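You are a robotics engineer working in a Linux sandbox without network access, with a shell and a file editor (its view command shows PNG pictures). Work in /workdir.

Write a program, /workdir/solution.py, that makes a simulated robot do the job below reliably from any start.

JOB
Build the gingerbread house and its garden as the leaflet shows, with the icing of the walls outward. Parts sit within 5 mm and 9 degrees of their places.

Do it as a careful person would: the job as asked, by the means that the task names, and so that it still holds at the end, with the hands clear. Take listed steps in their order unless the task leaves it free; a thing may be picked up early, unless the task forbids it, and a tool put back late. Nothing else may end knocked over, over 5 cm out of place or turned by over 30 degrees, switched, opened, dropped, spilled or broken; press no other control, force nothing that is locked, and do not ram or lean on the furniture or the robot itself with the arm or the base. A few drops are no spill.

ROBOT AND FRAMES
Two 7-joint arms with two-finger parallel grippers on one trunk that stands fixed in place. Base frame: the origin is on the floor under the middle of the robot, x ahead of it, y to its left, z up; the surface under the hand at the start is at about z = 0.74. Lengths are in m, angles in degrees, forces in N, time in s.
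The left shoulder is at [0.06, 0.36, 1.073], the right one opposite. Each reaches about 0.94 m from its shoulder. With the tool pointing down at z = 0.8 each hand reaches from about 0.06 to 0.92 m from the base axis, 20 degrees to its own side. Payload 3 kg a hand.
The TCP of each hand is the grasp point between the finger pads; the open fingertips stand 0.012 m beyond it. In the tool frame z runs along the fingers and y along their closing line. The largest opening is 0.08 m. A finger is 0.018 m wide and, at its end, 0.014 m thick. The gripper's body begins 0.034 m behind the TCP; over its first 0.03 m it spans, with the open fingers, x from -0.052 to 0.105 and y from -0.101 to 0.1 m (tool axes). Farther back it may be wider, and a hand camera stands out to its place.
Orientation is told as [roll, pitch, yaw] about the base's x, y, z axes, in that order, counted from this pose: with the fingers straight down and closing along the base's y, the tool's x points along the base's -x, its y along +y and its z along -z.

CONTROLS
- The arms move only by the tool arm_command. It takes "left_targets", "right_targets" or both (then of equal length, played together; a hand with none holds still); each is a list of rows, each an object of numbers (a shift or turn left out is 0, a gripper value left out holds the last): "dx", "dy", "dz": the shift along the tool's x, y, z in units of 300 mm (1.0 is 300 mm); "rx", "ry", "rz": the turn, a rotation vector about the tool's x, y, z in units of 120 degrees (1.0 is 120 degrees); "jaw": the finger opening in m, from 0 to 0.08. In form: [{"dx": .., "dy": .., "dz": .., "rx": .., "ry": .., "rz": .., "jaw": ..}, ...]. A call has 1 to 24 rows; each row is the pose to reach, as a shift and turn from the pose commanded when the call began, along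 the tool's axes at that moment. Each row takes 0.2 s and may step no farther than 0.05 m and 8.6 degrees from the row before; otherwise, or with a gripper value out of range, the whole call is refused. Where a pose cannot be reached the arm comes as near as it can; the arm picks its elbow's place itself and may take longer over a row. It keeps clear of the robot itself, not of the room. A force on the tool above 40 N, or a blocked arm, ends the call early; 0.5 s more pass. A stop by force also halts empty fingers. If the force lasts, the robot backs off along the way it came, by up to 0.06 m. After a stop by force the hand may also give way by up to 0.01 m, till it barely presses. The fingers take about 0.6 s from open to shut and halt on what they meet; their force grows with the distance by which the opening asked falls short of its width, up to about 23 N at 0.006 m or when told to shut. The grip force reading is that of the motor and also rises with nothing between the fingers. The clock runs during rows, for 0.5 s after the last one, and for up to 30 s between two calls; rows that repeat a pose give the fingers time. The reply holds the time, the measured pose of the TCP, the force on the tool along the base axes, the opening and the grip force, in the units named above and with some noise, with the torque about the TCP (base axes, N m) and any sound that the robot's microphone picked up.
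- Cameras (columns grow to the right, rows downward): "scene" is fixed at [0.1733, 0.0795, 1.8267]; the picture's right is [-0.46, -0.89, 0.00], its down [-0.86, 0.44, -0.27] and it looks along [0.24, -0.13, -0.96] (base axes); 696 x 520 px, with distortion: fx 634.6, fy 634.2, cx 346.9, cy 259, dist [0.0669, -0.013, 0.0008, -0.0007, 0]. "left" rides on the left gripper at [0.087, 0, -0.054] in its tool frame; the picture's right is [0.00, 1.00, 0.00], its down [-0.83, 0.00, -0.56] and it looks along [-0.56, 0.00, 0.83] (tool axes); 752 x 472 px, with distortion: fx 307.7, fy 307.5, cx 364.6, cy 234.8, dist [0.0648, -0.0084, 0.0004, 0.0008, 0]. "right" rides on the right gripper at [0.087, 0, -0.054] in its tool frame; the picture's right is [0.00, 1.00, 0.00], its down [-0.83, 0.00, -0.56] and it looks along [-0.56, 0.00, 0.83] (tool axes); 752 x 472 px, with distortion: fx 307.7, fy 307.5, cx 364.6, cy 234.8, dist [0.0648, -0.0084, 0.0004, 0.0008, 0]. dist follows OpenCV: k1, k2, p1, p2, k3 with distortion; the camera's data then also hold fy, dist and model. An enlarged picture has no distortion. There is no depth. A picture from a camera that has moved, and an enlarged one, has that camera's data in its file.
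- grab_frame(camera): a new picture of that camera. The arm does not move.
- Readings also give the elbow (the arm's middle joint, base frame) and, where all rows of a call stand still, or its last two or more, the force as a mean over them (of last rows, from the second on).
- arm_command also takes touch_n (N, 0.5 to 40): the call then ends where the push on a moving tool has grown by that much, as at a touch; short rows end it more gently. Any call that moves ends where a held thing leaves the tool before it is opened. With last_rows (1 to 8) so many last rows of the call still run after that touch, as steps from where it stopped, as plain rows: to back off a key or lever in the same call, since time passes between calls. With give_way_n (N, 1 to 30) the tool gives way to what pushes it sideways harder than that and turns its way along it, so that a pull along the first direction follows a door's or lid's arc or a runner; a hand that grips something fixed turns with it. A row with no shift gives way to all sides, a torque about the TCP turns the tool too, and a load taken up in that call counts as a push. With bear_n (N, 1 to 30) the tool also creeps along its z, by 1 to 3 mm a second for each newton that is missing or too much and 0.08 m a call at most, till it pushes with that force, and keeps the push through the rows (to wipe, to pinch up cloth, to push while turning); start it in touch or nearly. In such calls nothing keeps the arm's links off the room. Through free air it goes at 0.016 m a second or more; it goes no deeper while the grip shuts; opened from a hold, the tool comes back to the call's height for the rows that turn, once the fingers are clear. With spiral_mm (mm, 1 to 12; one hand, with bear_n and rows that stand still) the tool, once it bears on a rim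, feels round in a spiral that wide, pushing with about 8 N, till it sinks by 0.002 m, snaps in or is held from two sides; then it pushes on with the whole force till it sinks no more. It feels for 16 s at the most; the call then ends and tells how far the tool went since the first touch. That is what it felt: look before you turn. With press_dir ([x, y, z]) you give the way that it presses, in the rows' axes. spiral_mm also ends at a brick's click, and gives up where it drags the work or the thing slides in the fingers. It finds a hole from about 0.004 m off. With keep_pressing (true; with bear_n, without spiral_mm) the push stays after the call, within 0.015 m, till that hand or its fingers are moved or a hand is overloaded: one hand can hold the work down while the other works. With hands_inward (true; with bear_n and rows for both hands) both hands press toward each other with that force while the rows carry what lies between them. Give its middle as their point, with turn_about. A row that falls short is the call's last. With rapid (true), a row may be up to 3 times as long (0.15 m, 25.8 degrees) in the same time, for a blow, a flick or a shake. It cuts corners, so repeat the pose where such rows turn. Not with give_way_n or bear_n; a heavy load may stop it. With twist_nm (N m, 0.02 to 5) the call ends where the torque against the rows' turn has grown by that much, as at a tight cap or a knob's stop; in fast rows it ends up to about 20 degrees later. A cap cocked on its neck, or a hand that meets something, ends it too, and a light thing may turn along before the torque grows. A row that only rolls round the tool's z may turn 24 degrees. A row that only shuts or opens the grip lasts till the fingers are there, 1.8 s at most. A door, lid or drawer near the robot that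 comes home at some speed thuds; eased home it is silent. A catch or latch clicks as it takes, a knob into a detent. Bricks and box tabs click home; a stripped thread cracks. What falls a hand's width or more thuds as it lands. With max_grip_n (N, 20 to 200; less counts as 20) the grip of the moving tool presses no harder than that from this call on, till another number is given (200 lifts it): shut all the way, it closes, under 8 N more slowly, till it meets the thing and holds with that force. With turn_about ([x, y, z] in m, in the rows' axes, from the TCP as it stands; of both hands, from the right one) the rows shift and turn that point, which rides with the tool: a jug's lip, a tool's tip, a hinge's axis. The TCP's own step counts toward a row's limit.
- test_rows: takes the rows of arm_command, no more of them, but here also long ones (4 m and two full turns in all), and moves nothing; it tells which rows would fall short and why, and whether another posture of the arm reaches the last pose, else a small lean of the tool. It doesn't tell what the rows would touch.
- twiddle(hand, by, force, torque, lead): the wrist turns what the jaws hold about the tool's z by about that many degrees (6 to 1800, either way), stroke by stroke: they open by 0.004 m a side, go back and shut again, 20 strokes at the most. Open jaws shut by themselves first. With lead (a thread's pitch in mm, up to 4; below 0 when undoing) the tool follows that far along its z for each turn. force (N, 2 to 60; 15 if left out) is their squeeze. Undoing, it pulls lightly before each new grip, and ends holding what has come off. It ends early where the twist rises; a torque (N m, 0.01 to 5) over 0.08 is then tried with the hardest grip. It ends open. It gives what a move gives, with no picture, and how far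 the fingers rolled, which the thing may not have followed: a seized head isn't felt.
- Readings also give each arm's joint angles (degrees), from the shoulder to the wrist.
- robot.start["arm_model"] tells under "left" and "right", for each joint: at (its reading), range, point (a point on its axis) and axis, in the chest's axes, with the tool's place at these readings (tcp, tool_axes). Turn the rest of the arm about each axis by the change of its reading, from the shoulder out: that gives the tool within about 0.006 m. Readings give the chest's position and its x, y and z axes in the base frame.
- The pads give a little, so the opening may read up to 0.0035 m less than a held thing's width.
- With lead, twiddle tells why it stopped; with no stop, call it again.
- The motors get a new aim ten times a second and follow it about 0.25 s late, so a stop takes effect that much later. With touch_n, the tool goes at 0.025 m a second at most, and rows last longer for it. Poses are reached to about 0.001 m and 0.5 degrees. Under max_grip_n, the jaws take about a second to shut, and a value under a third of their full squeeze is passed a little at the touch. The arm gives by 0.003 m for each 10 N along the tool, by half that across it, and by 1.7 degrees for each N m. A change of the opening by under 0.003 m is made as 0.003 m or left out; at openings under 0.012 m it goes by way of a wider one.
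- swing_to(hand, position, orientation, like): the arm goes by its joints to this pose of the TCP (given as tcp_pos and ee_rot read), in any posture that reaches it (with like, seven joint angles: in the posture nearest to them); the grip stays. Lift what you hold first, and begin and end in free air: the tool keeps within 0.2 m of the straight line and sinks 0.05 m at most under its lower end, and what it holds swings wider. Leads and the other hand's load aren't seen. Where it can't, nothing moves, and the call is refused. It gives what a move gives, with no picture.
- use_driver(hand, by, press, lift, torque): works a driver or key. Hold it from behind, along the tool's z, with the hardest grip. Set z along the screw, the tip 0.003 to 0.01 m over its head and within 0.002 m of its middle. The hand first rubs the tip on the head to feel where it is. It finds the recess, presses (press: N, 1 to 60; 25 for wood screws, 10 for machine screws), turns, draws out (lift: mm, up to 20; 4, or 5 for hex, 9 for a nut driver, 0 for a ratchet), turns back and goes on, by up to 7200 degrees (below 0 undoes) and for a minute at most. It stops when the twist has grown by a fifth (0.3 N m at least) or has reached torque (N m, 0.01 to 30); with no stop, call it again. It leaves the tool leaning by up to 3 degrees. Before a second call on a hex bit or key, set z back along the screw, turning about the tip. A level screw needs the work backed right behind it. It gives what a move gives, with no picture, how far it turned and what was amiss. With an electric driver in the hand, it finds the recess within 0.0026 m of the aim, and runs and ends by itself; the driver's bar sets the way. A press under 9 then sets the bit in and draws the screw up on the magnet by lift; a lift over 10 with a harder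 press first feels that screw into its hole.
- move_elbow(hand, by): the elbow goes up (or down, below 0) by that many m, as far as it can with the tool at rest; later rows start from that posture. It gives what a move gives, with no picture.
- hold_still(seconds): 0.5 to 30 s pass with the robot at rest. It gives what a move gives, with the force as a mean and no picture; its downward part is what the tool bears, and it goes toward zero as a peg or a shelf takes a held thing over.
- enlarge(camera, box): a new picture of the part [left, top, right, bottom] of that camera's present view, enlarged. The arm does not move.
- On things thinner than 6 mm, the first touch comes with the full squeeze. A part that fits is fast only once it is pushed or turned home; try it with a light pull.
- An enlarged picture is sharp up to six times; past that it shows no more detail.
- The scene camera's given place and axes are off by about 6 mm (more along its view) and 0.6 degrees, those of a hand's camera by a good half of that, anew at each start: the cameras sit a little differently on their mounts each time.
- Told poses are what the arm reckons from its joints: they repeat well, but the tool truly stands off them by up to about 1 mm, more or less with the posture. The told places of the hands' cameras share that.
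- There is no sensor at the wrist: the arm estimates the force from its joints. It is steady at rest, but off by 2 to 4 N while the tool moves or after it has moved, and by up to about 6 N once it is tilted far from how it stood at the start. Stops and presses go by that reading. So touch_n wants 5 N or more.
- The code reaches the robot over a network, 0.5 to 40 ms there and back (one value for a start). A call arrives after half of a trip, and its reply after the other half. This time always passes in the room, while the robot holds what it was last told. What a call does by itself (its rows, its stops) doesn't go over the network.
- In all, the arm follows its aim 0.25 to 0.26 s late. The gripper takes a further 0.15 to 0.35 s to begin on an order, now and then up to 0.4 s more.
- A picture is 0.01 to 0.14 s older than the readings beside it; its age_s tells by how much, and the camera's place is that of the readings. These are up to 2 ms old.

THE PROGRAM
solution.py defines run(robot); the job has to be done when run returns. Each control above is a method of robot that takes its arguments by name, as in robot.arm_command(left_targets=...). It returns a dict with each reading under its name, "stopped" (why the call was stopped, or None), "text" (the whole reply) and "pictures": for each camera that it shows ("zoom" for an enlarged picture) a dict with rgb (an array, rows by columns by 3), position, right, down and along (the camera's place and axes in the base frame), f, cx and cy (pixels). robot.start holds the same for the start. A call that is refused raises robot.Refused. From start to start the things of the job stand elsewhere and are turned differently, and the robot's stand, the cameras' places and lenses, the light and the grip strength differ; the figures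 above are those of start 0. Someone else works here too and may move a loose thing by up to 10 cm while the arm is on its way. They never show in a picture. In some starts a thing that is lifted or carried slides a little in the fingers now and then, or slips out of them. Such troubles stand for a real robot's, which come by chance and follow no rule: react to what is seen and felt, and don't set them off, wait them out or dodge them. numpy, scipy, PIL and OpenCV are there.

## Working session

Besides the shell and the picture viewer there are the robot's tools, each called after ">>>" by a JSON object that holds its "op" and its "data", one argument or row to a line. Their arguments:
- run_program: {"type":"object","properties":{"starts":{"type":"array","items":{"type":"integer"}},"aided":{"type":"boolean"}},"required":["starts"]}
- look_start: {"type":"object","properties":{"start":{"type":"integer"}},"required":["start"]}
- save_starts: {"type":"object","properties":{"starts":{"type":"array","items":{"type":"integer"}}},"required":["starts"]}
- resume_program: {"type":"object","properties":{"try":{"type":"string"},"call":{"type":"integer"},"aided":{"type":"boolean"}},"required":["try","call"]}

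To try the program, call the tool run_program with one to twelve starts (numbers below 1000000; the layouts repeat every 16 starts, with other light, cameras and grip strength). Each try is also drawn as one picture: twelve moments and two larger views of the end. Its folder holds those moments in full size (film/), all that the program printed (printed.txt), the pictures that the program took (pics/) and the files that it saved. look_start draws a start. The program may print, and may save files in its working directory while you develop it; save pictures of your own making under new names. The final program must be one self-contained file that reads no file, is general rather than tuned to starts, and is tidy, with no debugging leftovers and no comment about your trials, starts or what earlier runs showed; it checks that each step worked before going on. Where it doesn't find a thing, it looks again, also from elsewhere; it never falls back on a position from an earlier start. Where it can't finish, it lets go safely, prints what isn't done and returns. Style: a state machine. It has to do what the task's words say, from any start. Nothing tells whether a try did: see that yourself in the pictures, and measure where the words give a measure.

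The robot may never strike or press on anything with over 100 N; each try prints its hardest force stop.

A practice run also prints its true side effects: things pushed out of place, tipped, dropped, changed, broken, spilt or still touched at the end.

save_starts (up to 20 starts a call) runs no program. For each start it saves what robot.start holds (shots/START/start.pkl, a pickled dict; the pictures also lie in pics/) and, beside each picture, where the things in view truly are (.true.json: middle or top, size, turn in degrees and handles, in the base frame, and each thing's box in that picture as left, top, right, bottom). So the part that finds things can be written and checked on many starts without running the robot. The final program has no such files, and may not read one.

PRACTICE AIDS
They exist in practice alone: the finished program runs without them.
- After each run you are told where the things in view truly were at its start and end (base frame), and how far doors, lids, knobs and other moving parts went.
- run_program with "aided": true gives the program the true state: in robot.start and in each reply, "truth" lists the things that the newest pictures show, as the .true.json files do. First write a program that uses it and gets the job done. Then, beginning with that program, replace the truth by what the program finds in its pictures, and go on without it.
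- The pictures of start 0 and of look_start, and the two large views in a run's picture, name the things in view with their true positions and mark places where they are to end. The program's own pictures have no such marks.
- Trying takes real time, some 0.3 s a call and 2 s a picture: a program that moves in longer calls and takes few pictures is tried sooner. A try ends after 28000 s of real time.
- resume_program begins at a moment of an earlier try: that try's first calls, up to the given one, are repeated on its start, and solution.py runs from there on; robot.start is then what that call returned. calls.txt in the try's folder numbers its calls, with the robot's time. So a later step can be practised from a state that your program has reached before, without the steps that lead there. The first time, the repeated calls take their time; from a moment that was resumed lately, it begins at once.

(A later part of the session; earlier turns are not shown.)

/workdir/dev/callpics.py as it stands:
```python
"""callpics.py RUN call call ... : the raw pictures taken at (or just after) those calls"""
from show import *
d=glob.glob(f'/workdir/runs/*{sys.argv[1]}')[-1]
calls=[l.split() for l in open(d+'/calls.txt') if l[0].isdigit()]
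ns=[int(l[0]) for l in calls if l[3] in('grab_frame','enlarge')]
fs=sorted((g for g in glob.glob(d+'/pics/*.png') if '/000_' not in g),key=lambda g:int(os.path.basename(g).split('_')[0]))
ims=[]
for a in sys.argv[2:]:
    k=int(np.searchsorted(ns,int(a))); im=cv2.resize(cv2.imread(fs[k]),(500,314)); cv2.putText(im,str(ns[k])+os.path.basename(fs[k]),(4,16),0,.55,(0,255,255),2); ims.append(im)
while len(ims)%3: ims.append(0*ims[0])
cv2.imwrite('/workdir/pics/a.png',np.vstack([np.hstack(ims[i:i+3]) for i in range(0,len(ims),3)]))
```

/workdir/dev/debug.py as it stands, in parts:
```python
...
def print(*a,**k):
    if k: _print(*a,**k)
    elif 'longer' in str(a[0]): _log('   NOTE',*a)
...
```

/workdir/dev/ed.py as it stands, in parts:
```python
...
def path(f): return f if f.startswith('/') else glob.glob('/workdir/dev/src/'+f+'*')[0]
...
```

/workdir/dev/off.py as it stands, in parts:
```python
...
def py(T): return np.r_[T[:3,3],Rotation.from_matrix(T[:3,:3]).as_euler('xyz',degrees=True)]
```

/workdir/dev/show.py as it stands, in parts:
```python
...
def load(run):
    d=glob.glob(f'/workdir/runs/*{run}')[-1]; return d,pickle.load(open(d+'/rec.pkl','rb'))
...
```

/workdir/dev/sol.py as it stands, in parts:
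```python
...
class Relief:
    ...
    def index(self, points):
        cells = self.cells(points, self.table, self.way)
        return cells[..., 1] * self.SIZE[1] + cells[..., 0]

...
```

>>> {"op": "resume_program", "data": {
  "try": "055_start150",
  "call": 105
}}

```text
start 150: the program ran to its end; ended at 215 s after 13 calls; force stops 0; side effects: house front is still touched; picture: runs/060_start150/film.png
truly, at the start (base frame, m): iced house base middle [0.584, -0.016, 0.75], turned -91.0 degrees; back gable middle [0.654, 0.319, 0.798], turned -88.0 degrees; front gable middle [0.602, 0.233, 0.798], turned -88.0 degrees; side wall middle [0.544, 0.326, 0.781], turned -88.0 degrees; side wall middle [0.548, 0.22, 0.781], turned -88.0 degrees; lower tree half middle [0.489, 0.324, 0.783], turned -88.0 degrees; gingerbread fence middle [0.434, 0.322, 0.767], turned -88.0 degrees; lower tree half middle [0.493, 0.218, 0.783], turned -88.0 degrees; gingerbread fence middle [0.438, 0.216, 0.767], turned -88.0 degrees; upper tree half middle [0.658, 0.207, 0.782], turned -88.0 degrees; roof panel middle [0.616, -0.272, 0.769], turned -89.0 degrees; candy cane middle [0.477, -0.259, 0.782], turned -89.0 degrees; upper tree half middle [0.598, 0.345, 0.782], turned -88.0 degrees; roof panel middle [0.663, -0.387, 0.769], turned 150.0 degrees; candy cane middle [0.479, -0.395, 0.782], turned -89.0 degrees; sugar stick middle [0.526, -0.325, 0.765], turned -89.0 degrees
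truly, at the end (base frame, m): iced house base middle [0.584, -0.016, 0.75], turned -91.0 degrees; back gable middle [0.654, 0.319, 0.798], turned -88.0 degrees; front gable middle [0.623, -0.028, 0.774], turned -92.0 degrees; side wall middle [0.544, 0.326, 0.781], turned -88.0 degrees; lower tree half middle [0.489, 0.324, 0.783], turned -88.0 degrees; upper tree half middle [0.658, 0.207, 0.782], turned -88.0 degrees; roof panel middle [0.616, -0.272, 0.769], turned -89.0 degrees; candy cane middle [0.477, -0.259, 0.782], turned -89.0 degrees; upper tree half middle [0.598, 0.345, 0.782], turned -88.0 degrees; roof panel middle [0.663, -0.387, 0.769], turned 150.0 degrees; candy cane middle [0.479, -0.395, 0.782], turned -89.0 degrees; sugar stick middle [0.526, -0.325, 0.765], turned -89.0 degrees; red gumdrop middle [0.481, -0.189, 0.75], turned 171.0 degrees; green gumdrop middle [0.442, -0.238, 0.768], turned 22.0 degrees; red gumdrop middle [0.604, -0.182, 0.75], turned 115.0 degrees; green gumdrop middle [0.574, -0.432, 0.768], turned 32.0 degrees
s 200.4 0.074 0.0 None
0.063 201.5 0.063 0.1 None
h 202.6 0.063 0.1 None
h 204.1 0.063 0.0 None
0.06 205.3 0.06 0.2 None
h 206.3 0.06 0.4 None
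h 207.9 0.06 0.3 None
0.057 209.0 0.053 22.5 stopped in row 1 (left hand): the held thing left the tool; the commanded pose is now the measured one
h 210.1 0.057 1.0 None
h 211.6 0.057 1.1 None
up 212.3 0.057 0.6 None
up 213.0 0.057 1.4 None
h 214.6 0.057 1.2 None
```

```bash
cd /workdir; sed -n '202,208p;245,268p' runs/055_start142/calls.txt | awk '{printf "%s:%s:%s  ",$1,$2,substr($4,1,4)}'; cat > solution.py <<'E'
def run(robot):
    def show(tag, r): print(tag, r["clock"], r["left_grip_width"], r["left_gripper_force"], r["left_wrist_force"], r.get("stopped"))
    show("s", robot.start)
    show("g", robot.arm_command(left_targets=[{"jaw": .00555}] * 3, max_grip_n=200))
    for k in range(3):
        show("h", robot.hold_still(seconds=.5))
E
```

```text
202:332.7:enla  203:334.7:arm_  204:336.8:arm_  205:338.1:arm_  206:340.0:arm_  207:342.6:swin  208:343.9:arm_  245:388.4:enla  246:390.3:arm_  247:392.4:arm_  248:393.7:arm_  249:395.6:arm_  250:397.5:arm_  251:398.8:swin  252:400.9:arm_  253:401.9:hold  254:401.9:grab  255:403.0:arm_  256:408.3:arm_  257:409.4:arm_  258:410.4:hold  259:410.4:grab  260:412.1:arm_  261:413.2:arm_  262:415.6:arm_  263:417.7:arm_  264:419.4:arm_  265:421.3:arm_  266:422.6:swin  267:424.7:arm_  268:425.7:hold  
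```

>>> {"op": "resume_program", "data": {
  "try": "055_start142",
  "call": 247
}}

```text
start 142: the program ran to its end; ended at 397 s after 4 calls; force stops 0; side effects: house wall0 is still touched; picture: runs/061_start142/film.png
truly, at the start (base frame, m): iced house base middle [0.478, -0.104, 0.75], turned -88.0 degrees; back gable middle [0.555, 0.217, 0.798], turned -90.0 degrees; front gable middle [0.5, 0.133, 0.798], turned -90.0 degrees; side wall middle [0.445, 0.228, 0.781], turned -90.0 degrees; side wall middle [0.445, 0.122, 0.781], turned -90.0 degrees; lower tree half middle [0.39, 0.228, 0.783], turned -90.0 degrees; gingerbread fence middle [0.335, 0.228, 0.767], turned -90.0 degrees; lower tree half middle [0.39, 0.122, 0.783], turned -90.0 degrees; gingerbread fence middle [0.335, 0.122, 0.767], turned -90.0 degrees; upper tree half middle [0.555, 0.105, 0.782], turned -90.0 degrees; roof panel middle [0.491, -0.369, 0.769], turned -89.0 degrees; candy cane middle [0.353, -0.357, 0.782], turned -89.0 degrees; upper tree half middle [0.5, 0.245, 0.782], turned -90.0 degrees; roof panel middle [0.577, -0.481, 0.767], turned -97.0 degrees; candy cane middle [0.355, -0.493, 0.782], turned -89.0 degrees; sugar stick middle [0.402, -0.423, 0.765], turned -89.0 degrees
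truly, at the end (base frame, m): iced house base middle [0.478, -0.104, 0.75], turned -88.0 degrees; back gable middle [0.554, -0.102, 0.8], turned 91.0 degrees; front gable middle [0.462, -0.104, 0.8], turned -88.0 degrees; side wall middle [0.509, -0.145, 0.783], turned 2.0 degrees; lower tree half middle [0.39, 0.228, 0.783], turned -90.0 degrees; gingerbread fence middle [0.335, 0.228, 0.767], turned -90.0 degrees; lower tree half middle [0.39, 0.122, 0.783], turned -90.0 degrees; gingerbread fence middle [0.335, 0.122, 0.767], turned -90.0 degrees; upper tree half middle [0.555, 0.105, 0.782], turned -90.0 degrees; roof panel middle [0.491, -0.369, 0.769], turned -89.0 degrees; candy cane middle [0.353, -0.357, 0.782], turned -89.0 degrees; roof panel middle [0.577, -0.481, 0.767], turned -97.0 degrees; candy cane middle [0.355, -0.493, 0.782], turned -89.0 degrees; sugar stick middle [0.402, -0.423, 0.765], turned -89.0 degrees; red gumdrop middle [0.35, -0.296, 0.749], turned 178.0 degrees; green gumdrop middle [0.311, -0.257, 0.75], turned 176.0 degrees
s 392.4 0.0219 0.0 [0.1, -0.1, 1.2] None
g 393.7 0.0054 30.1 [-0.4, -0.3, 0.7] stopped in row 3 (left hand): the held thing left the tool; the commanded pose is now the measured one
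h 394.7 0.0054 30.5 [-0.3, -0.2, 0.6] None
h 395.7 0.0054 29.8 [-0.2, -0.3, 0.6] None
h 396.7 0.0054 30.4 [-0.3, -0.3, 0.6] None
```

```bash
cd /workdir; for d in runs/04[5-9]*/ runs/05*/; do [ -f $d/log.txt ] && echo "$(basename $d | cut -c10-) $(grep -h "opening .* width 8$" $d/log.txt | awk '{printf "%s/%s ",$2,$4}') | $(grep -h "opening .* width 17.5" $d/log.txt | awk '{printf "%s/%s ",$2,$4}')"; done | awk 'NF>8' | cut -c1-200
```

```text
108 7.0/20 7.1/21 6.8/20 7.2/20 7.6/7 7.1/20 7.1/20 7.2/19 7.2/20 7.2/20  | 16.0/8 15.8/6 15.8/8 16.0/8 16.0/8 
109 5.9/29 5.6/28 5.9/4 6.3/31 7.4/11 7.4/12 5.9/31 6.3/31  | 15.5/13 15.5/12 15.5/13 15.5/11 
110 6.7/22 7.0/23 6.3/22 7.4/8 7.8/7 7.8/7 7.8/7 7.8/8 7.0/23 7.0/23  | 15.9/8 15.9/8 15.9/10 16.3/8 15.9/8 
111 7.5/10 7.5/9 7.5/9 7.5/8 7.5/9 7.5/9 7.5/9 7.5/8 7.5/9 7.5/9  | 15.6/9 15.9/8 15.9/11 15.9/10 15.9/10 
112 7.6/6 7.6/7 7.6/8 7.6/8 7.6/9 7.6/8 7.6/8 7.4/8 7.6/7 7.6/8  | 15.8/7 15.7/9 15.8/9 15.8/7 
113 6.1/26 6.5/28 6.5/29 5.7/2 6.5/29 6.5/9 6.1/28 6.1/27 6.1/29 6.5/29  | 16.0/18 15.6/14 15.6/14 15.6/14 16.7/0 15.6/14 15.6/13 
114 7.5/8 7.3/8 7.5/8 6.5/22 6.8/21 7.2/7 7.2/22 7.0/21 7.2/22 6.9/22  | 15.9/9 15.9/10 15.7/10 15.9/9 15.9/8 15.7/10 
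115 7.3/20 7.3/20 7.3/19 7.3/20 7.3/20 7.3/20 7.3/10 7.0/21 7.3/21 7.0/20  | 15.7/10 15.7/8 15.7/11 15.7/10 
116 6.6/22 7.3/24 6.6/22 6.6/22 6.6/22 6.9/24 6.6/22 6.9/23 6.6/20 6.9/23  | 15.8/12 15.8/9 15.8/10 15.5/11 
117 6.4/22 7.5/9 7.5/8 6.4/23 7.5/8 7.5/9 7.5/8 7.5/8 6.7/23 6.7/23  | 15.9/9 15.9/9 15.9/9 15.7/8 
118 7.6/7 7.6/8 7.6/9 7.6/9 7.6/9 7.6/9 7.6/9 7.6/9 7.6/10 7.6/8  | 15.8/8 16.2/7 15.8/8 15.8/9 
119 7.0/25 7.7/6 7.4/8 7.4/8 7.7/8 7.7/8 7.4/8 7.4/8 7.4/9 7.7/7  | 16.1/9 15.8/9 16.1/8 15.8/10 15.8/9 15.6/8 16.3/10 15.8/8 
108 7.0/20 7.2/21 6.8/19 7.2/19 7.6/7 7.1/21 7.1/20 7.1/21 7.1/20 7.1/20  | 15.7/9 16.1/8 15.8/10 15.8/8 16.0/7 16.0/8 
110 7.0/22 7.0/23 6.3/21 7.4/7 7.8/7 7.8/7 7.8/7 7.4/8 6.7/24 7.0/23  | 16.3/8 15.9/8 15.9/8 15.9/8 15.9/8 
118 7.6/6 7.6/8 7.6/9 7.2/9 7.6/10 7.6/10 7.6/8 7.6/9 7.6/7 7.6/8  | 15.8/6 15.8/9 15.8/8 15.8/8 
120 7.6/7 7.6/5 7.6/5 7.6/5 7.2/18 7.6/7 7.2/18 7.2/17 7.6/7 7.6/6  | 16.0/6 16.4/7 16.0/8 16.0/6 
121 6.5/28 6.0/26 6.0/27 6.2/26 6.6/28 7.6/9 7.5/10 7.5/10 7.5/10 7.5/9 7.5/9  | 15.8/10 15.7/10 15.7/11 15.6/10 
122 7.1/20 7.1/20 7.1/20 7.1/19 7.1/20 7.1/20 7.5/7 7.1/20 7.1/18 6.8/19  | 15.6/9 16.0/8 16.0/8 15.6/9 15.6/9 
123 7.4/7 7.7/7 7.1/18 7.1/19 7.1/18 7.4/18 7.1/19 7.1/18 7.1/18 7.4/20  | 15.8/10 16.4/10 15.8/9 15.8/9 15.8/9 15.8/9 15.8/9 
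124 7.2/19 7.2/19 7.0/17 7.2/17 7.0/19 7.4/18 7.2/20 7.2/18 7.2/19 7.2/19  | 15.8/10 15.6/10 15.6/10 15.8/10 15.6/10 
125 6.0/32 7.7/7 7.4/8 7.4/9 7.7/9 7.7/8 6.5/27 7.4/10 7.7/7 6.7/24  | 15.6/9 15.8/10 15.6/9 15.8/8 
126 7.7/6 7.5/8 7.5/7 7.5/7 7.5/8 7.5/7 7.5/7 7.5/8 7.0/24 7.5/6  | 16.0/9 16.0/8 16.0/7 16.0/9 16.0/9 
127 6.7/24 7.6/8 7.6/8 7.6/8 7.6/8 7.6/8 7.6/8 7.6/8 7.6/9 7.6/8  | 15.8/8 15.8/9 15.8/9 16.0/9 15.8/9 
128 6.2/26 7.0/9 6.0/25 7.7/6 7.4/9 7.7/9 7.4/9 7.7/8 7.4/9  | 15.6/10 15.8/10 15.8/10 15.8/11 
```

>>> {"op": "resume_program", "data": {
  "try": "055_start142",
  "call": 204
}}

```text
start 142: the program ran to its end; ended at 341 s after 4 calls; force stops 0; side effects: house wall0 is still touched; picture: runs/062_start142/film.png
truly, at the start (base frame, m): iced house base middle [0.478, -0.104, 0.75], turned -88.0 degrees; back gable middle [0.555, 0.217, 0.798], turned -90.0 degrees; front gable middle [0.5, 0.133, 0.798], turned -90.0 degrees; side wall middle [0.445, 0.228, 0.781], turned -90.0 degrees; side wall middle [0.445, 0.122, 0.781], turned -90.0 degrees; lower tree half middle [0.39, 0.228, 0.783], turned -90.0 degrees; gingerbread fence middle [0.335, 0.228, 0.767], turned -90.0 degrees; lower tree half middle [0.39, 0.122, 0.783], turned -90.0 degrees; gingerbread fence middle [0.335, 0.122, 0.767], turned -90.0 degrees; upper tree half middle [0.555, 0.105, 0.782], turned -90.0 degrees; roof panel middle [0.491, -0.369, 0.769], turned -89.0 degrees; candy cane middle [0.353, -0.357, 0.782], turned -89.0 degrees; upper tree half middle [0.5, 0.245, 0.782], turned -90.0 degrees; roof panel middle [0.577, -0.481, 0.767], turned -97.0 degrees; candy cane middle [0.355, -0.493, 0.782], turned -89.0 degrees; sugar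 stick middle [0.402, -0.423, 0.765], turned -89.0 degrees
truly, at the end (base frame, m): iced house base middle [0.478, -0.104, 0.75], turned -88.0 degrees; back gable middle [0.554, -0.102, 0.8], turned 92.0 degrees; front gable middle [0.462, -0.104, 0.8], turned -88.0 degrees; side wall middle [0.445, 0.228, 0.781], turned -90.0 degrees; side wall middle [0.509, -0.145, 0.783], turned 2.0 degrees; gingerbread fence middle [0.335, 0.228, 0.767], turned -90.0 degrees; lower tree half middle [0.39, 0.122, 0.783], turned -90.0 degrees; gingerbread fence middle [0.335, 0.122, 0.767], turned -90.0 degrees; upper tree half middle [0.555, 0.105, 0.782], turned -90.0 degrees; roof panel middle [0.491, -0.369, 0.769], turned -89.0 degrees; candy cane middle [0.353, -0.357, 0.782], turned -89.0 degrees; roof panel middle [0.577, -0.481, 0.767], turned -97.0 degrees; candy cane middle [0.355, -0.493, 0.782], turned -89.0 degrees; sugar stick middle [0.402, -0.423, 0.765], turned -89.0 degrees; red gumdrop middle [0.35, -0.296, 0.749], turned 178.0 degrees; green gumdrop middle [0.311, -0.257, 0.75], turned 176.0 degrees
s 336.8 0.0219 0.0 [1.4, -1.2, 2.1] None
g 338.1 0.006 25.1 [0.0, -1.3, 1.9] None
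h 339.1 0.006 25.4 [0.3, -1.3, 1.4] None
h 340.1 0.006 25.2 [0.4, -1.3, 1.2] None
h 341.1 0.006 24.5 [0.3, -1.4, 1.2] None
```

```bash
cd /workdir; cat > solution.py <<'E'
def run(robot):
    def s(r): return f"{1000*r['left_grip_width']:.1f}/{r['left_gripper_force']:.0f}" + ("!" if r.get("stopped") else "")
    for w in (7.6, 7.2, 6.9, 6.6, 6.3, 6.1, 5.9, 5.7):
        out = []
        for k in range(3):
            t = robot.arm_command(left_targets=[{"jaw": .022}] * 3, max_grip_n=20)["clock"]
            r = robot.arm_command(left_targets=[{"jaw": w / 1000}] * 3, max_grip_n=200)
            out.append(f"{s(r)}({r['clock']-t:.1f}s) {s(robot.hold_still(seconds=1))}")
        print(w, " | ".join(out))
E
```

```text
(no output)
```

>>> {"op": "resume_program", "data": {
  "try": "055_start142",
  "call": 204
}}

```text
start 142: the program ran to its end; ended at 442 s after 72 calls; force stops 0; side effects: house wall0 is still touched; picture: runs/063_start142/film.png
truly, at the start (base frame, m): iced house base middle [0.478, -0.104, 0.75], turned -88.0 degrees; back gable middle [0.555, 0.217, 0.798], turned -90.0 degrees; front gable middle [0.5, 0.133, 0.798], turned -90.0 degrees; side wall middle [0.445, 0.228, 0.781], turned -90.0 degrees; side wall middle [0.445, 0.122, 0.781], turned -90.0 degrees; lower tree half middle [0.39, 0.228, 0.783], turned -90.0 degrees; gingerbread fence middle [0.335, 0.228, 0.767], turned -90.0 degrees; lower tree half middle [0.39, 0.122, 0.783], turned -90.0 degrees; gingerbread fence middle [0.335, 0.122, 0.767], turned -90.0 degrees; upper tree half middle [0.555, 0.105, 0.782], turned -90.0 degrees; roof panel middle [0.491, -0.369, 0.769], turned -89.0 degrees; candy cane middle [0.353, -0.357, 0.782],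 turned -89.0 degrees; upper tree half middle [0.5, 0.245, 0.782], turned -90.0 degrees; roof panel middle [0.577, -0.481, 0.767], turned -97.0 degrees; candy cane middle [0.355, -0.493, 0.782], turned -89.0 degrees; sugar stick middle [0.402, -0.423, 0.765], turned -89.0 degrees
truly, at the end (base frame, m): iced house base middle [0.478, -0.104, 0.75], turned -88.0 degrees; back gable middle [0.554, -0.102, 0.8], turned 92.0 degrees; front gable middle [0.462, -0.104, 0.8], turned -88.0 degrees; side wall middle [0.445, 0.228, 0.781], turned -90.0 degrees; side wall middle [0.509, -0.145, 0.783], turned 2.0 degrees; lower tree half middle [0.39, 0.228, 0.783], turned -90.0 degrees; gingerbread fence middle [0.335, 0.228, 0.767], turned -90.0 degrees; lower tree half middle [0.39, 0.122, 0.783], turned -90.0 degrees; gingerbread fence middle [0.335, 0.122, 0.767], turned -90.0 degrees; upper tree half middle [0.555, 0.105, 0.782], turned -90.0 degrees; roof panel middle [0.491, -0.369, 0.769], turned -89.0 degrees; candy cane middle [0.353, -0.357, 0.782], turned -89.0 degrees; upper tree half middle [0.5, 0.245, 0.782], turned -90.0 degrees; roof panel middle [0.577, -0.481, 0.767], turned -97.0 degrees; candy cane middle [0.355, -0.493, 0.782], turned -89.0 degrees; sugar stick middle [0.402, -0.423, 0.765], turned -89.0 degrees
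7.6 7.1/0(1.8s) 7.1/0 | 8.3/0(1.5s) 8.3/0 | 7.1/1(1.5s) 7.1/1
7.2 7.0/3(1.5s) 7.0/3 | 8.2/0(1.6s) 8.2/0 | 8.2/0(1.5s) 8.2/0
6.9 7.0/2(1.5s) 7.0/3 | 7.0/3(1.3s) 7.0/4 | 7.0/4(1.3s) 7.0/4
6.6 7.0/4(1.5s) 7.0/4 | 7.0/4(1.5s) 7.0/4 | 7.0/4(1.5s) 7.0/4
6.3 7.0/4(1.6s) 7.0/4 | 7.0/4(1.3s) 7.0/4 | 7.0/4(1.5s) 7.0/4
6.1 7.0/4(1.3s) 7.0/3 | 7.0/4(1.5s) 7.0/4 | 7.0/4(1.5s) 7.0/4
5.9 5.6/29!(1.3s) 5.4/29 | 6.1/4(1.5s) 6.1/4 | 6.5/0(1.3s) 6.5/0
5.7 6.1/5(1.5s) 6.1/5 | 5.3/32(1.5s) 5.3/32 | 6.3/0(1.5s) 6.3/0
```

```bash
cd /workdir; cat > solution.py <<'E'
def run(robot):
    def s(r): return f"{1000*r['left_grip_width']:.1f}/{r['left_gripper_force']:.0f}" + ("!" if r.get("stopped") else "")
    for k in range(5):
        t = robot.arm_command(left_targets=[{"jaw": .022}] * 3, max_grip_n=20)["clock"]
        r = robot.arm_command(left_targets=[{"jaw": 0}], max_grip_n=20)
        print(f"{s(r)}({r['clock']-t:.1f}s)", *[s(robot.hold_still(seconds=.5)) for _ in range(8)])
E
```

```text
(no output)
```

>>> {"op": "resume_program", "data": {
  "try": "055_start142",
  "call": 204
}}

```text
start 142: the program ran to its end; ended at 393 s after 50 calls; force stops 0; side effects: house wall0 is still touched; picture: runs/064_start142/film.png
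truly, at the start (base frame, m): iced house base middle [0.478, -0.104, 0.75], turned -88.0 degrees; back gable middle [0.555, 0.217, 0.798], turned -90.0 degrees; front gable middle [0.5, 0.133, 0.798], turned -90.0 degrees; side wall middle [0.445, 0.228, 0.781], turned -90.0 degrees; side wall middle [0.445, 0.122, 0.781], turned -90.0 degrees; lower tree half middle [0.39, 0.228, 0.783], turned -90.0 degrees; gingerbread fence middle [0.335, 0.228, 0.767], turned -90.0 degrees; lower tree half middle [0.39, 0.122, 0.783], turned -90.0 degrees; gingerbread fence middle [0.335, 0.122, 0.767], turned -90.0 degrees; upper tree half middle [0.555, 0.105, 0.782], turned -90.0 degrees; roof panel middle [0.491, -0.369, 0.769], turned -89.0 degrees; candy cane middle [0.353, -0.357, 0.782], turned -89.0 degrees; upper tree half middle [0.5, 0.245, 0.782], turned -90.0 degrees; roof panel middle [0.577, -0.481, 0.767], turned -97.0 degrees; candy cane middle [0.355, -0.493, 0.782], turned -89.0 degrees; sugar stick middle [0.402, -0.423, 0.765], turned -89.0 degrees
truly, at the end (base frame, m): iced house base middle [0.478, -0.104, 0.75], turned -88.0 degrees; back gable middle [0.554, -0.102, 0.8], turned 92.0 degrees; front gable middle [0.462, -0.104, 0.8], turned -88.0 degrees; side wall middle [0.445, 0.228, 0.781], turned -90.0 degrees; side wall middle [0.509, -0.145, 0.783], turned 2.0 degrees; lower tree half middle [0.39, 0.228, 0.783], turned -90.0 degrees; gingerbread fence middle [0.335, 0.228, 0.767], turned -90.0 degrees; lower tree half middle [0.39, 0.122, 0.783], turned -90.0 degrees; gingerbread fence middle [0.335, 0.122, 0.767], turned -90.0 degrees; upper tree half middle [0.555, 0.105, 0.782], turned -90.0 degrees; roof panel middle [0.491, -0.369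, 0.769], turned -89.0 degrees; candy cane middle [0.353, -0.357, 0.782], turned -89.0 degrees; upper tree half middle [0.5, 0.245, 0.782], turned -90.0 degrees; roof panel middle [0.577, -0.481, 0.767], turned -97.0 degrees; candy cane middle [0.355, -0.493, 0.782], turned -89.0 degrees; sugar stick middle [0.402, -0.423, 0.765], turned -89.0 degrees
6.1/24(1.5s) 6.1/23 6.1/24 6.1/24 6.1/24 6.1/24 6.1/24 6.1/24 6.1/23
6.0/19(2.2s) 6.0/20 6.0/20 6.0/19 6.0/19 6.0/19 6.0/19 6.0/19 6.0/19
6.0/22(1.5s) 6.0/22 6.0/22 6.0/22 6.0/22 6.0/22 6.0/22 6.0/22 6.0/22
6.0/19(2.2s) 6.0/19 6.0/19 6.0/19 6.0/20 6.0/19 6.0/20 6.0/19 6.0/20
6.0/22(1.5s) 6.0/23 6.0/22 6.0/22 6.0/22 6.0/22 6.0/22 6.0/23 6.0/22
```

```bash
cd /workdir; cat > solution.py <<'E'
def run(robot):
    s = robot.start
    print({k: v for k, v in s.items() if "grip" in k or "wrist_force" in k}, s.get("stopped"))
E
```

```text
(no output)
```

>>> {"op": "resume_program", "data": {
  "try": "055_start142",
  "call": 261
}}

```text
start 142: the program ran to its end; ended at 413 s after 0 calls; force stops 0; side effects: house wall0 is still touched; picture: runs/065_start142/film.png
truly, at the start (base frame, m): iced house base middle [0.478, -0.104, 0.75], turned -88.0 degrees; back gable middle [0.555, 0.217, 0.798], turned -90.0 degrees; front gable middle [0.5, 0.133, 0.798], turned -90.0 degrees; side wall middle [0.445, 0.228, 0.781], turned -90.0 degrees; side wall middle [0.445, 0.122, 0.781], turned -90.0 degrees; lower tree half middle [0.39, 0.228, 0.783], turned -90.0 degrees; gingerbread fence middle [0.335, 0.228, 0.767], turned -90.0 degrees; lower tree half middle [0.39, 0.122, 0.783], turned -90.0 degrees; gingerbread fence middle [0.335, 0.122, 0.767], turned -90.0 degrees; upper tree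 half middle [0.555, 0.105, 0.782], turned -90.0 degrees; roof panel middle [0.491, -0.369, 0.769], turned -89.0 degrees; candy cane middle [0.353, -0.357, 0.782], turned -89.0 degrees; upper tree half middle [0.5, 0.245, 0.782], turned -90.0 degrees; roof panel middle [0.577, -0.481, 0.767], turned -97.0 degrees; candy cane middle [0.355, -0.493, 0.782], turned -89.0 degrees; sugar stick middle [0.402, -0.423, 0.765], turned -89.0 degrees
truly, at the end (base frame, m): iced house base middle [0.478, -0.104, 0.75], turned -88.0 degrees; back gable middle [0.557, -0.108, 0.804], turned 92.0 degrees; front gable middle [0.462, -0.104, 0.8], turned -88.0 degrees; side wall middle [0.511, -0.06, 0.806], turned -178.0 degrees; side wall middle [0.509, -0.145, 0.783], turned 2.0 degrees; lower tree half middle [0.39, 0.228, 0.783], turned -90.0 degrees; gingerbread fence middle [0.335, 0.228, 0.767], turned -90.0 degrees; lower tree half middle [0.39, 0.122, 0.783], turned -90.0 degrees; gingerbread fence middle [0.335, 0.122, 0.767], turned -90.0 degrees; upper tree half middle [0.555, 0.105, 0.782], turned -90.0 degrees; roof panel middle [0.491, -0.369, 0.769], turned -89.0 degrees; candy cane middle [0.353, -0.357, 0.782], turned -89.0 degrees; roof panel middle [0.577, -0.481, 0.767], turned -97.0 degrees; candy cane middle [0.355, -0.493, 0.782], turned -89.0 degrees; sugar stick middle [0.402, -0.423, 0.765], turned -89.0 degrees; red gumdrop middle [0.35, -0.296, 0.749], turned 178.0 degrees
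{'left_wrist_force': [2.3, 5.6, 1.9], 'left_grip_width': 0.0051, 'left_gripper_force': 29.6, 'right_wrist_force': [0.7, 1.6, -0.2], 'right_grip_width': 0.0433, 'right_gripper_force': 0.1} None
```

>>> {"op": "resume_program", "data": {
  "try": "055_start142",
  "call": 264
}}

```text
start 142: the program ran to its end; ended at 419 s after 0 calls; force stops 0; side effects: house wall0 broken; house wall0 is still touched; picture: runs/066_start142/film.png
truly, at the start (base frame, m): iced house base middle [0.478, -0.104, 0.75], turned -88.0 degrees; back gable middle [0.555, 0.217, 0.798], turned -90.0 degrees; front gable middle [0.5, 0.133, 0.798], turned -90.0 degrees; side wall middle [0.445, 0.228, 0.781], turned -90.0 degrees; side wall middle [0.445, 0.122, 0.781], turned -90.0 degrees; lower tree half middle [0.39, 0.228, 0.783], turned -90.0 degrees; gingerbread fence middle [0.335, 0.228, 0.767], turned -90.0 degrees; lower tree half middle [0.39, 0.122, 0.783], turned -90.0 degrees; gingerbread fence middle [0.335, 0.122, 0.767], turned -90.0 degrees; upper tree half middle [0.555, 0.105, 0.782], turned -90.0 degrees; roof panel middle [0.491, -0.369, 0.769], turned -89.0 degrees; candy cane middle [0.353, -0.357, 0.782], turned -89.0 degrees; upper tree half middle [0.5, 0.245, 0.782], turned -90.0 degrees; roof panel middle [0.577, -0.481, 0.767], turned -97.0 degrees; candy cane middle [0.355, -0.493, 0.782], turned -89.0 degrees; sugar stick middle [0.402, -0.423, 0.765], turned -89.0 degrees
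truly, at the end (base frame, m): iced house base middle [0.478, -0.106, 0.75], turned -89.0 degrees; back gable middle [0.556, -0.114, 0.808], turned 91.0 degrees; front gable middle [0.462, -0.106, 0.8], turned -89.0 degrees; side wall middle [0.51, -0.063, 0.813], turned -178.0 degrees; side wall middle [0.509, -0.147, 0.783], turned 1.0 degrees; lower tree half middle [0.39, 0.228, 0.783], turned -90.0 degrees; gingerbread fence middle [0.335, 0.228, 0.767], turned -90.0 degrees; lower tree half middle [0.39, 0.122, 0.783], turned -90.0 degrees; gingerbread fence middle [0.335, 0.122, 0.767], turned -90.0 degrees; upper tree half middle [0.555, 0.105, 0.782], turned -90.0 degrees; roof panel middle [0.491, -0.369, 0.769], turned -89.0 degrees; candy cane middle [0.353, -0.357, 0.782], turned -89.0 degrees; roof panel middle [0.577, -0.481, 0.767], turned -97.0 degrees; candy cane middle [0.355, -0.493, 0.782], turned -89.0 degrees; sugar stick middle [0.402, -0.423, 0.765], turned -89.0 degrees; red gumdrop middle [0.35, -0.296, 0.749], turned 178.0 degrees
{'left_wrist_force': [0.0, -0.4, -1.4], 'left_grip_width': 0.0049, 'left_gripper_force': 28.7, 'right_wrist_force': [1.1, 1.8, 0.4], 'right_grip_width': 0.0433, 'right_gripper_force': 0.1} None
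```

```bash
cd /workdir; echo "_STOP=5" > dev/x_stop.py; python dev/build.py dev dev/x_stop.py; tail -3 solution.py; cat dev/build.py
```

```text
_STOP=5
"""build.py [dev|final] [extra.py ...] -> /workdir/solution.py (dev appends debug.py); always writes dev/sol.py (for offline use)"""
import sys,glob,os
here=os.path.dirname(os.path.abspath(__file__))
text=''.join(open(f).read() for f in sorted(glob.glob(here+'/src/*.py')))
open(here+'/sol.py','w').write(text)
mode=sys.argv[1] if len(sys.argv)>1 else None
if mode=='dev': text+='\n\n'+open(here+'/debug.py').read()
for f in sys.argv[2:]: text+='\n\n'+open(f).read()
if mode: open(here+'/../solution.py','w').write(text)
```

>>> {"op": "run_program", "data": {
  "starts": [142]
}}

```text
start 142: the program ran to its end; ended at 464 s after 288 calls; force stops 0; side effects: none; picture: runs/067_start142/film.png
truly, at the start (base frame, m): iced house base middle [0.478, -0.104, 0.75], turned -88.0 degrees; back gable middle [0.555, 0.217, 0.798], turned -90.0 degrees; front gable middle [0.5, 0.133, 0.798], turned -90.0 degrees; side wall middle [0.445, 0.228, 0.781], turned -90.0 degrees; side wall middle [0.445, 0.122, 0.781], turned -90.0 degrees; lower tree half middle [0.39, 0.228, 0.783], turned -90.0 degrees; gingerbread fence middle [0.335, 0.228, 0.767], turned -90.0 degrees; lower tree half middle [0.39, 0.122, 0.783], turned -90.0 degrees; gingerbread fence middle [0.335, 0.122, 0.767], turned -90.0 degrees; upper tree half middle [0.555, 0.105, 0.782], turned -90.0 degrees; roof panel middle [0.491, -0.369, 0.769], turned -89.0 degrees; candy cane middle [0.353, -0.357, 0.782], turned -89.0 degrees; upper tree half middle [0.5, 0.245, 0.782], turned -90.0 degrees; roof panel middle [0.577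, -0.481, 0.767], turned -97.0 degrees; candy cane middle [0.355, -0.493, 0.782], turned -89.0 degrees; sugar stick middle [0.402, -0.423, 0.765], turned -89.0 degrees
truly, at the end (base frame, m): iced house base middle [0.478, -0.104, 0.75], turned -88.0 degrees; back gable middle [0.554, -0.102, 0.8], turned 91.0 degrees; front gable middle [0.461, -0.104, 0.8], turned -88.0 degrees; side wall middle [0.507, -0.061, 0.783], turned -179.0 degrees; side wall middle [0.508, -0.146, 0.783], turned 2.0 degrees; lower tree half middle [0.39, 0.228, 0.783], turned -90.0 degrees; gingerbread fence middle [0.335, 0.228, 0.767], turned -90.0 degrees; lower tree half middle [0.39, 0.122, 0.783], turned -90.0 degrees; gingerbread fence middle [0.335, 0.122, 0.767], turned -90.0 degrees; upper tree half middle [0.555, 0.105, 0.782], turned -90.0 degrees; roof panel middle [0.506, -0.066, 0.844], turned -88.0 degrees; candy cane middle [0.353, -0.357, 0.782], turned -89.0 degrees; upper tree half middle [0.5, 0.245, 0.782], turned -90.0 degrees; roof panel middle [0.577, -0.481, 0.767], turned -97.0 degrees; candy cane middle [0.355, -0.493, 0.782], turned -89.0 degrees; sugar stick middle [0.402, -0.423, 0.765], turned -89.0 degrees
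```

```bash
cd /workdir/dev; grep -n -E "ROOF|NOTE|SETBACK|opening|STOP|placed" ../runs/067_start142/log.txt | cut -c1-170 | head -40; cat > t96.py <<'E'
from show import *
import json
d,R=load('067_start142')
for n,p,s in R['parts']:
    if 'roof' in n: print(n,py(p),s)
d5='/workdir/runs/055_start142'
calls=[l.split() for l in open(d5+'/calls.txt') if l[0].isdigit()]
ns=[int(l[0]) for l in calls if l[3] in('grab_frame','enlarge')]
fs=sorted((g for g in glob.glob(d5+'/pics/*.png') if '/000_' not in g),key=lambda g:int(os.path.basename(g).split('_')[0]))
for c in (342,346): print(fs[ns.index(c)])
E
python t96.py; python callpics.py 055_start142 342 346 351
```

```text
40:   #38 judge ROOF v[53, 57, 60] q=0.00/0.00 s0 d=[ 0.  -0.   0.3 -0.  -0.1  0. ]
41:   #39 judge ROOF v[53, 57, 60] q=0.01/0.01 s1 d=[-1.2 -1.7  1.6 -9.4  4.6  0.6]
42:   #40 judge ROOF v[53, 57, 60] q=0.00/0.00 s0 d=[ 0.1 -0.  -0.1  0.  -0.   0.3]
43:   #41 judge ROOF v[53, 57, 60] q=0.00/0.00 s0 d=[ 2.2 -4.8  0.9 -1.7 -0.8  0.2]
44:   #42 refine ROOF v[53, 57, 60] q=0.85/0.92 s476 d=[ 0.  -0.  -0.2 -0.3  0.7 -0.1]
46:   #43 judge ROOF v[53, 57, 60] q=0.00/0.00 s0 d=[ 0.  -0.   0.3 -0.  -0.1  0. ]
47:   #44 judge ROOF v[53, 57, 60] q=0.01/0.01 s1 d=[-1.2 -1.7  1.6 -9.4  4.6  0.6]
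48:   #45 judge ROOF v[53, 57, 60] q=0.00/0.00 s0 d=[ 0.1 -0.  -0.1  0.  -0.   0.3]
49:   #46 judge ROOF v[53, 57, 60] q=0.00/0.00 s0 d=[ 2.2 -4.8  0.9 -1.7 -0.8  0.2]
50:   #47 refine ROOF v[53, 57, 60] q=0.95/0.94 s289 d=[ 0.  0.  0. -0.  0. -0.]
119:   NOTE detour(lollipop)
122:   STOP 72 arm_command row 8 (right hand): the force on the tool changed by as much as was asked; the commanded pose now lies on the row's line, as far along as the t
123:   SETBACK the right hand was held up
132:   NOTE detour(lollipop)
135:   STOP 88 arm_command row 8 (right hand): the force on the tool changed by as much as was asked; the commanded pose now lies on the row's line, as far along as the t
136:   SETBACK the right hand was held up
145:   NOTE detour(lollipop)
148:   STOP 103 arm_command row 8 (right hand): the force on the tool changed by as much as was asked; the commanded pose now lies on the row's line, as far along as the 
149:   SETBACK the right hand was held up
160:   NOTE detour(lollipop)
163:   opening 27.4 squeeze 11 width 29.3
169:   STOP 128 arm_command row 4 (right hand): the force on the tool changed by as much as was asked; the commanded pose now lies on the row's line, as far along as the 
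176:   opening 6.3 squeeze 26 width 8
205:   placed [1.5 0.1] short 0.4
211:   opening 7.5 squeeze 11 width 8
236:   placed [0.5 0.6] short 0.5
242:   opening 6.0 squeeze 27 width 8
275:   placed [0.3 0.4] short -0.2
281:   opening 6.0 squeeze 26 width 8
316:   placed [1.  0.4] short -0.5
319:   #205 refine ROOF v[262, 266] q=0.99/0.99 s359 d=[-0.6  0.8  0.6 -0.1 -0.1 -0.1]
324:   #206 approach ROOF v[270] q=0.99/0.99 s186 d=[-0.1 -0.1 -0.1 -0.1 -0.3  0. ]
325:   opening 18.2 squeeze 13 width 20
331:   #209 has_turned ROOF v[279] q=0.99/0.99 s123 d=[-0.1 -0.1 -0.  -0.1 -0.4 -0. ]
332:   #210 rival ROOF v[279] q=0.99/0.99 s124 d=[-6.6 -0.1  1.  -0.1 16.5  0. ]
333:   #211 rival ROOF v[279] q=0.98/0.98 s123 d=[  6.3  -0.1   0.9  -0.1 -17.4  -0. ]
339:   #214 judge ROOF v[286] q=0.95/0.95 s134 d=[ 0.4  0.2  0.1 -0.1 -0.7 -0.1]
340:   #215 judge ROOF v[286] q=0.95/0.95 s134 d=[ 0.4  0.2  0.1 -0.1 -0.7 -0.2]
341:   placed [0.3 0.7] short 0.5
roof panel [506.96 -72.07 834.55  -0.15  34.32  91.41] True
roof panel [ 576.32 -480.72  763.59 -165.81    1.77   83.49] False
/workdir/runs/055_start142/pics/383_zoom.png
/workdir/runs/055_start142/pics/387_zoom.png
```

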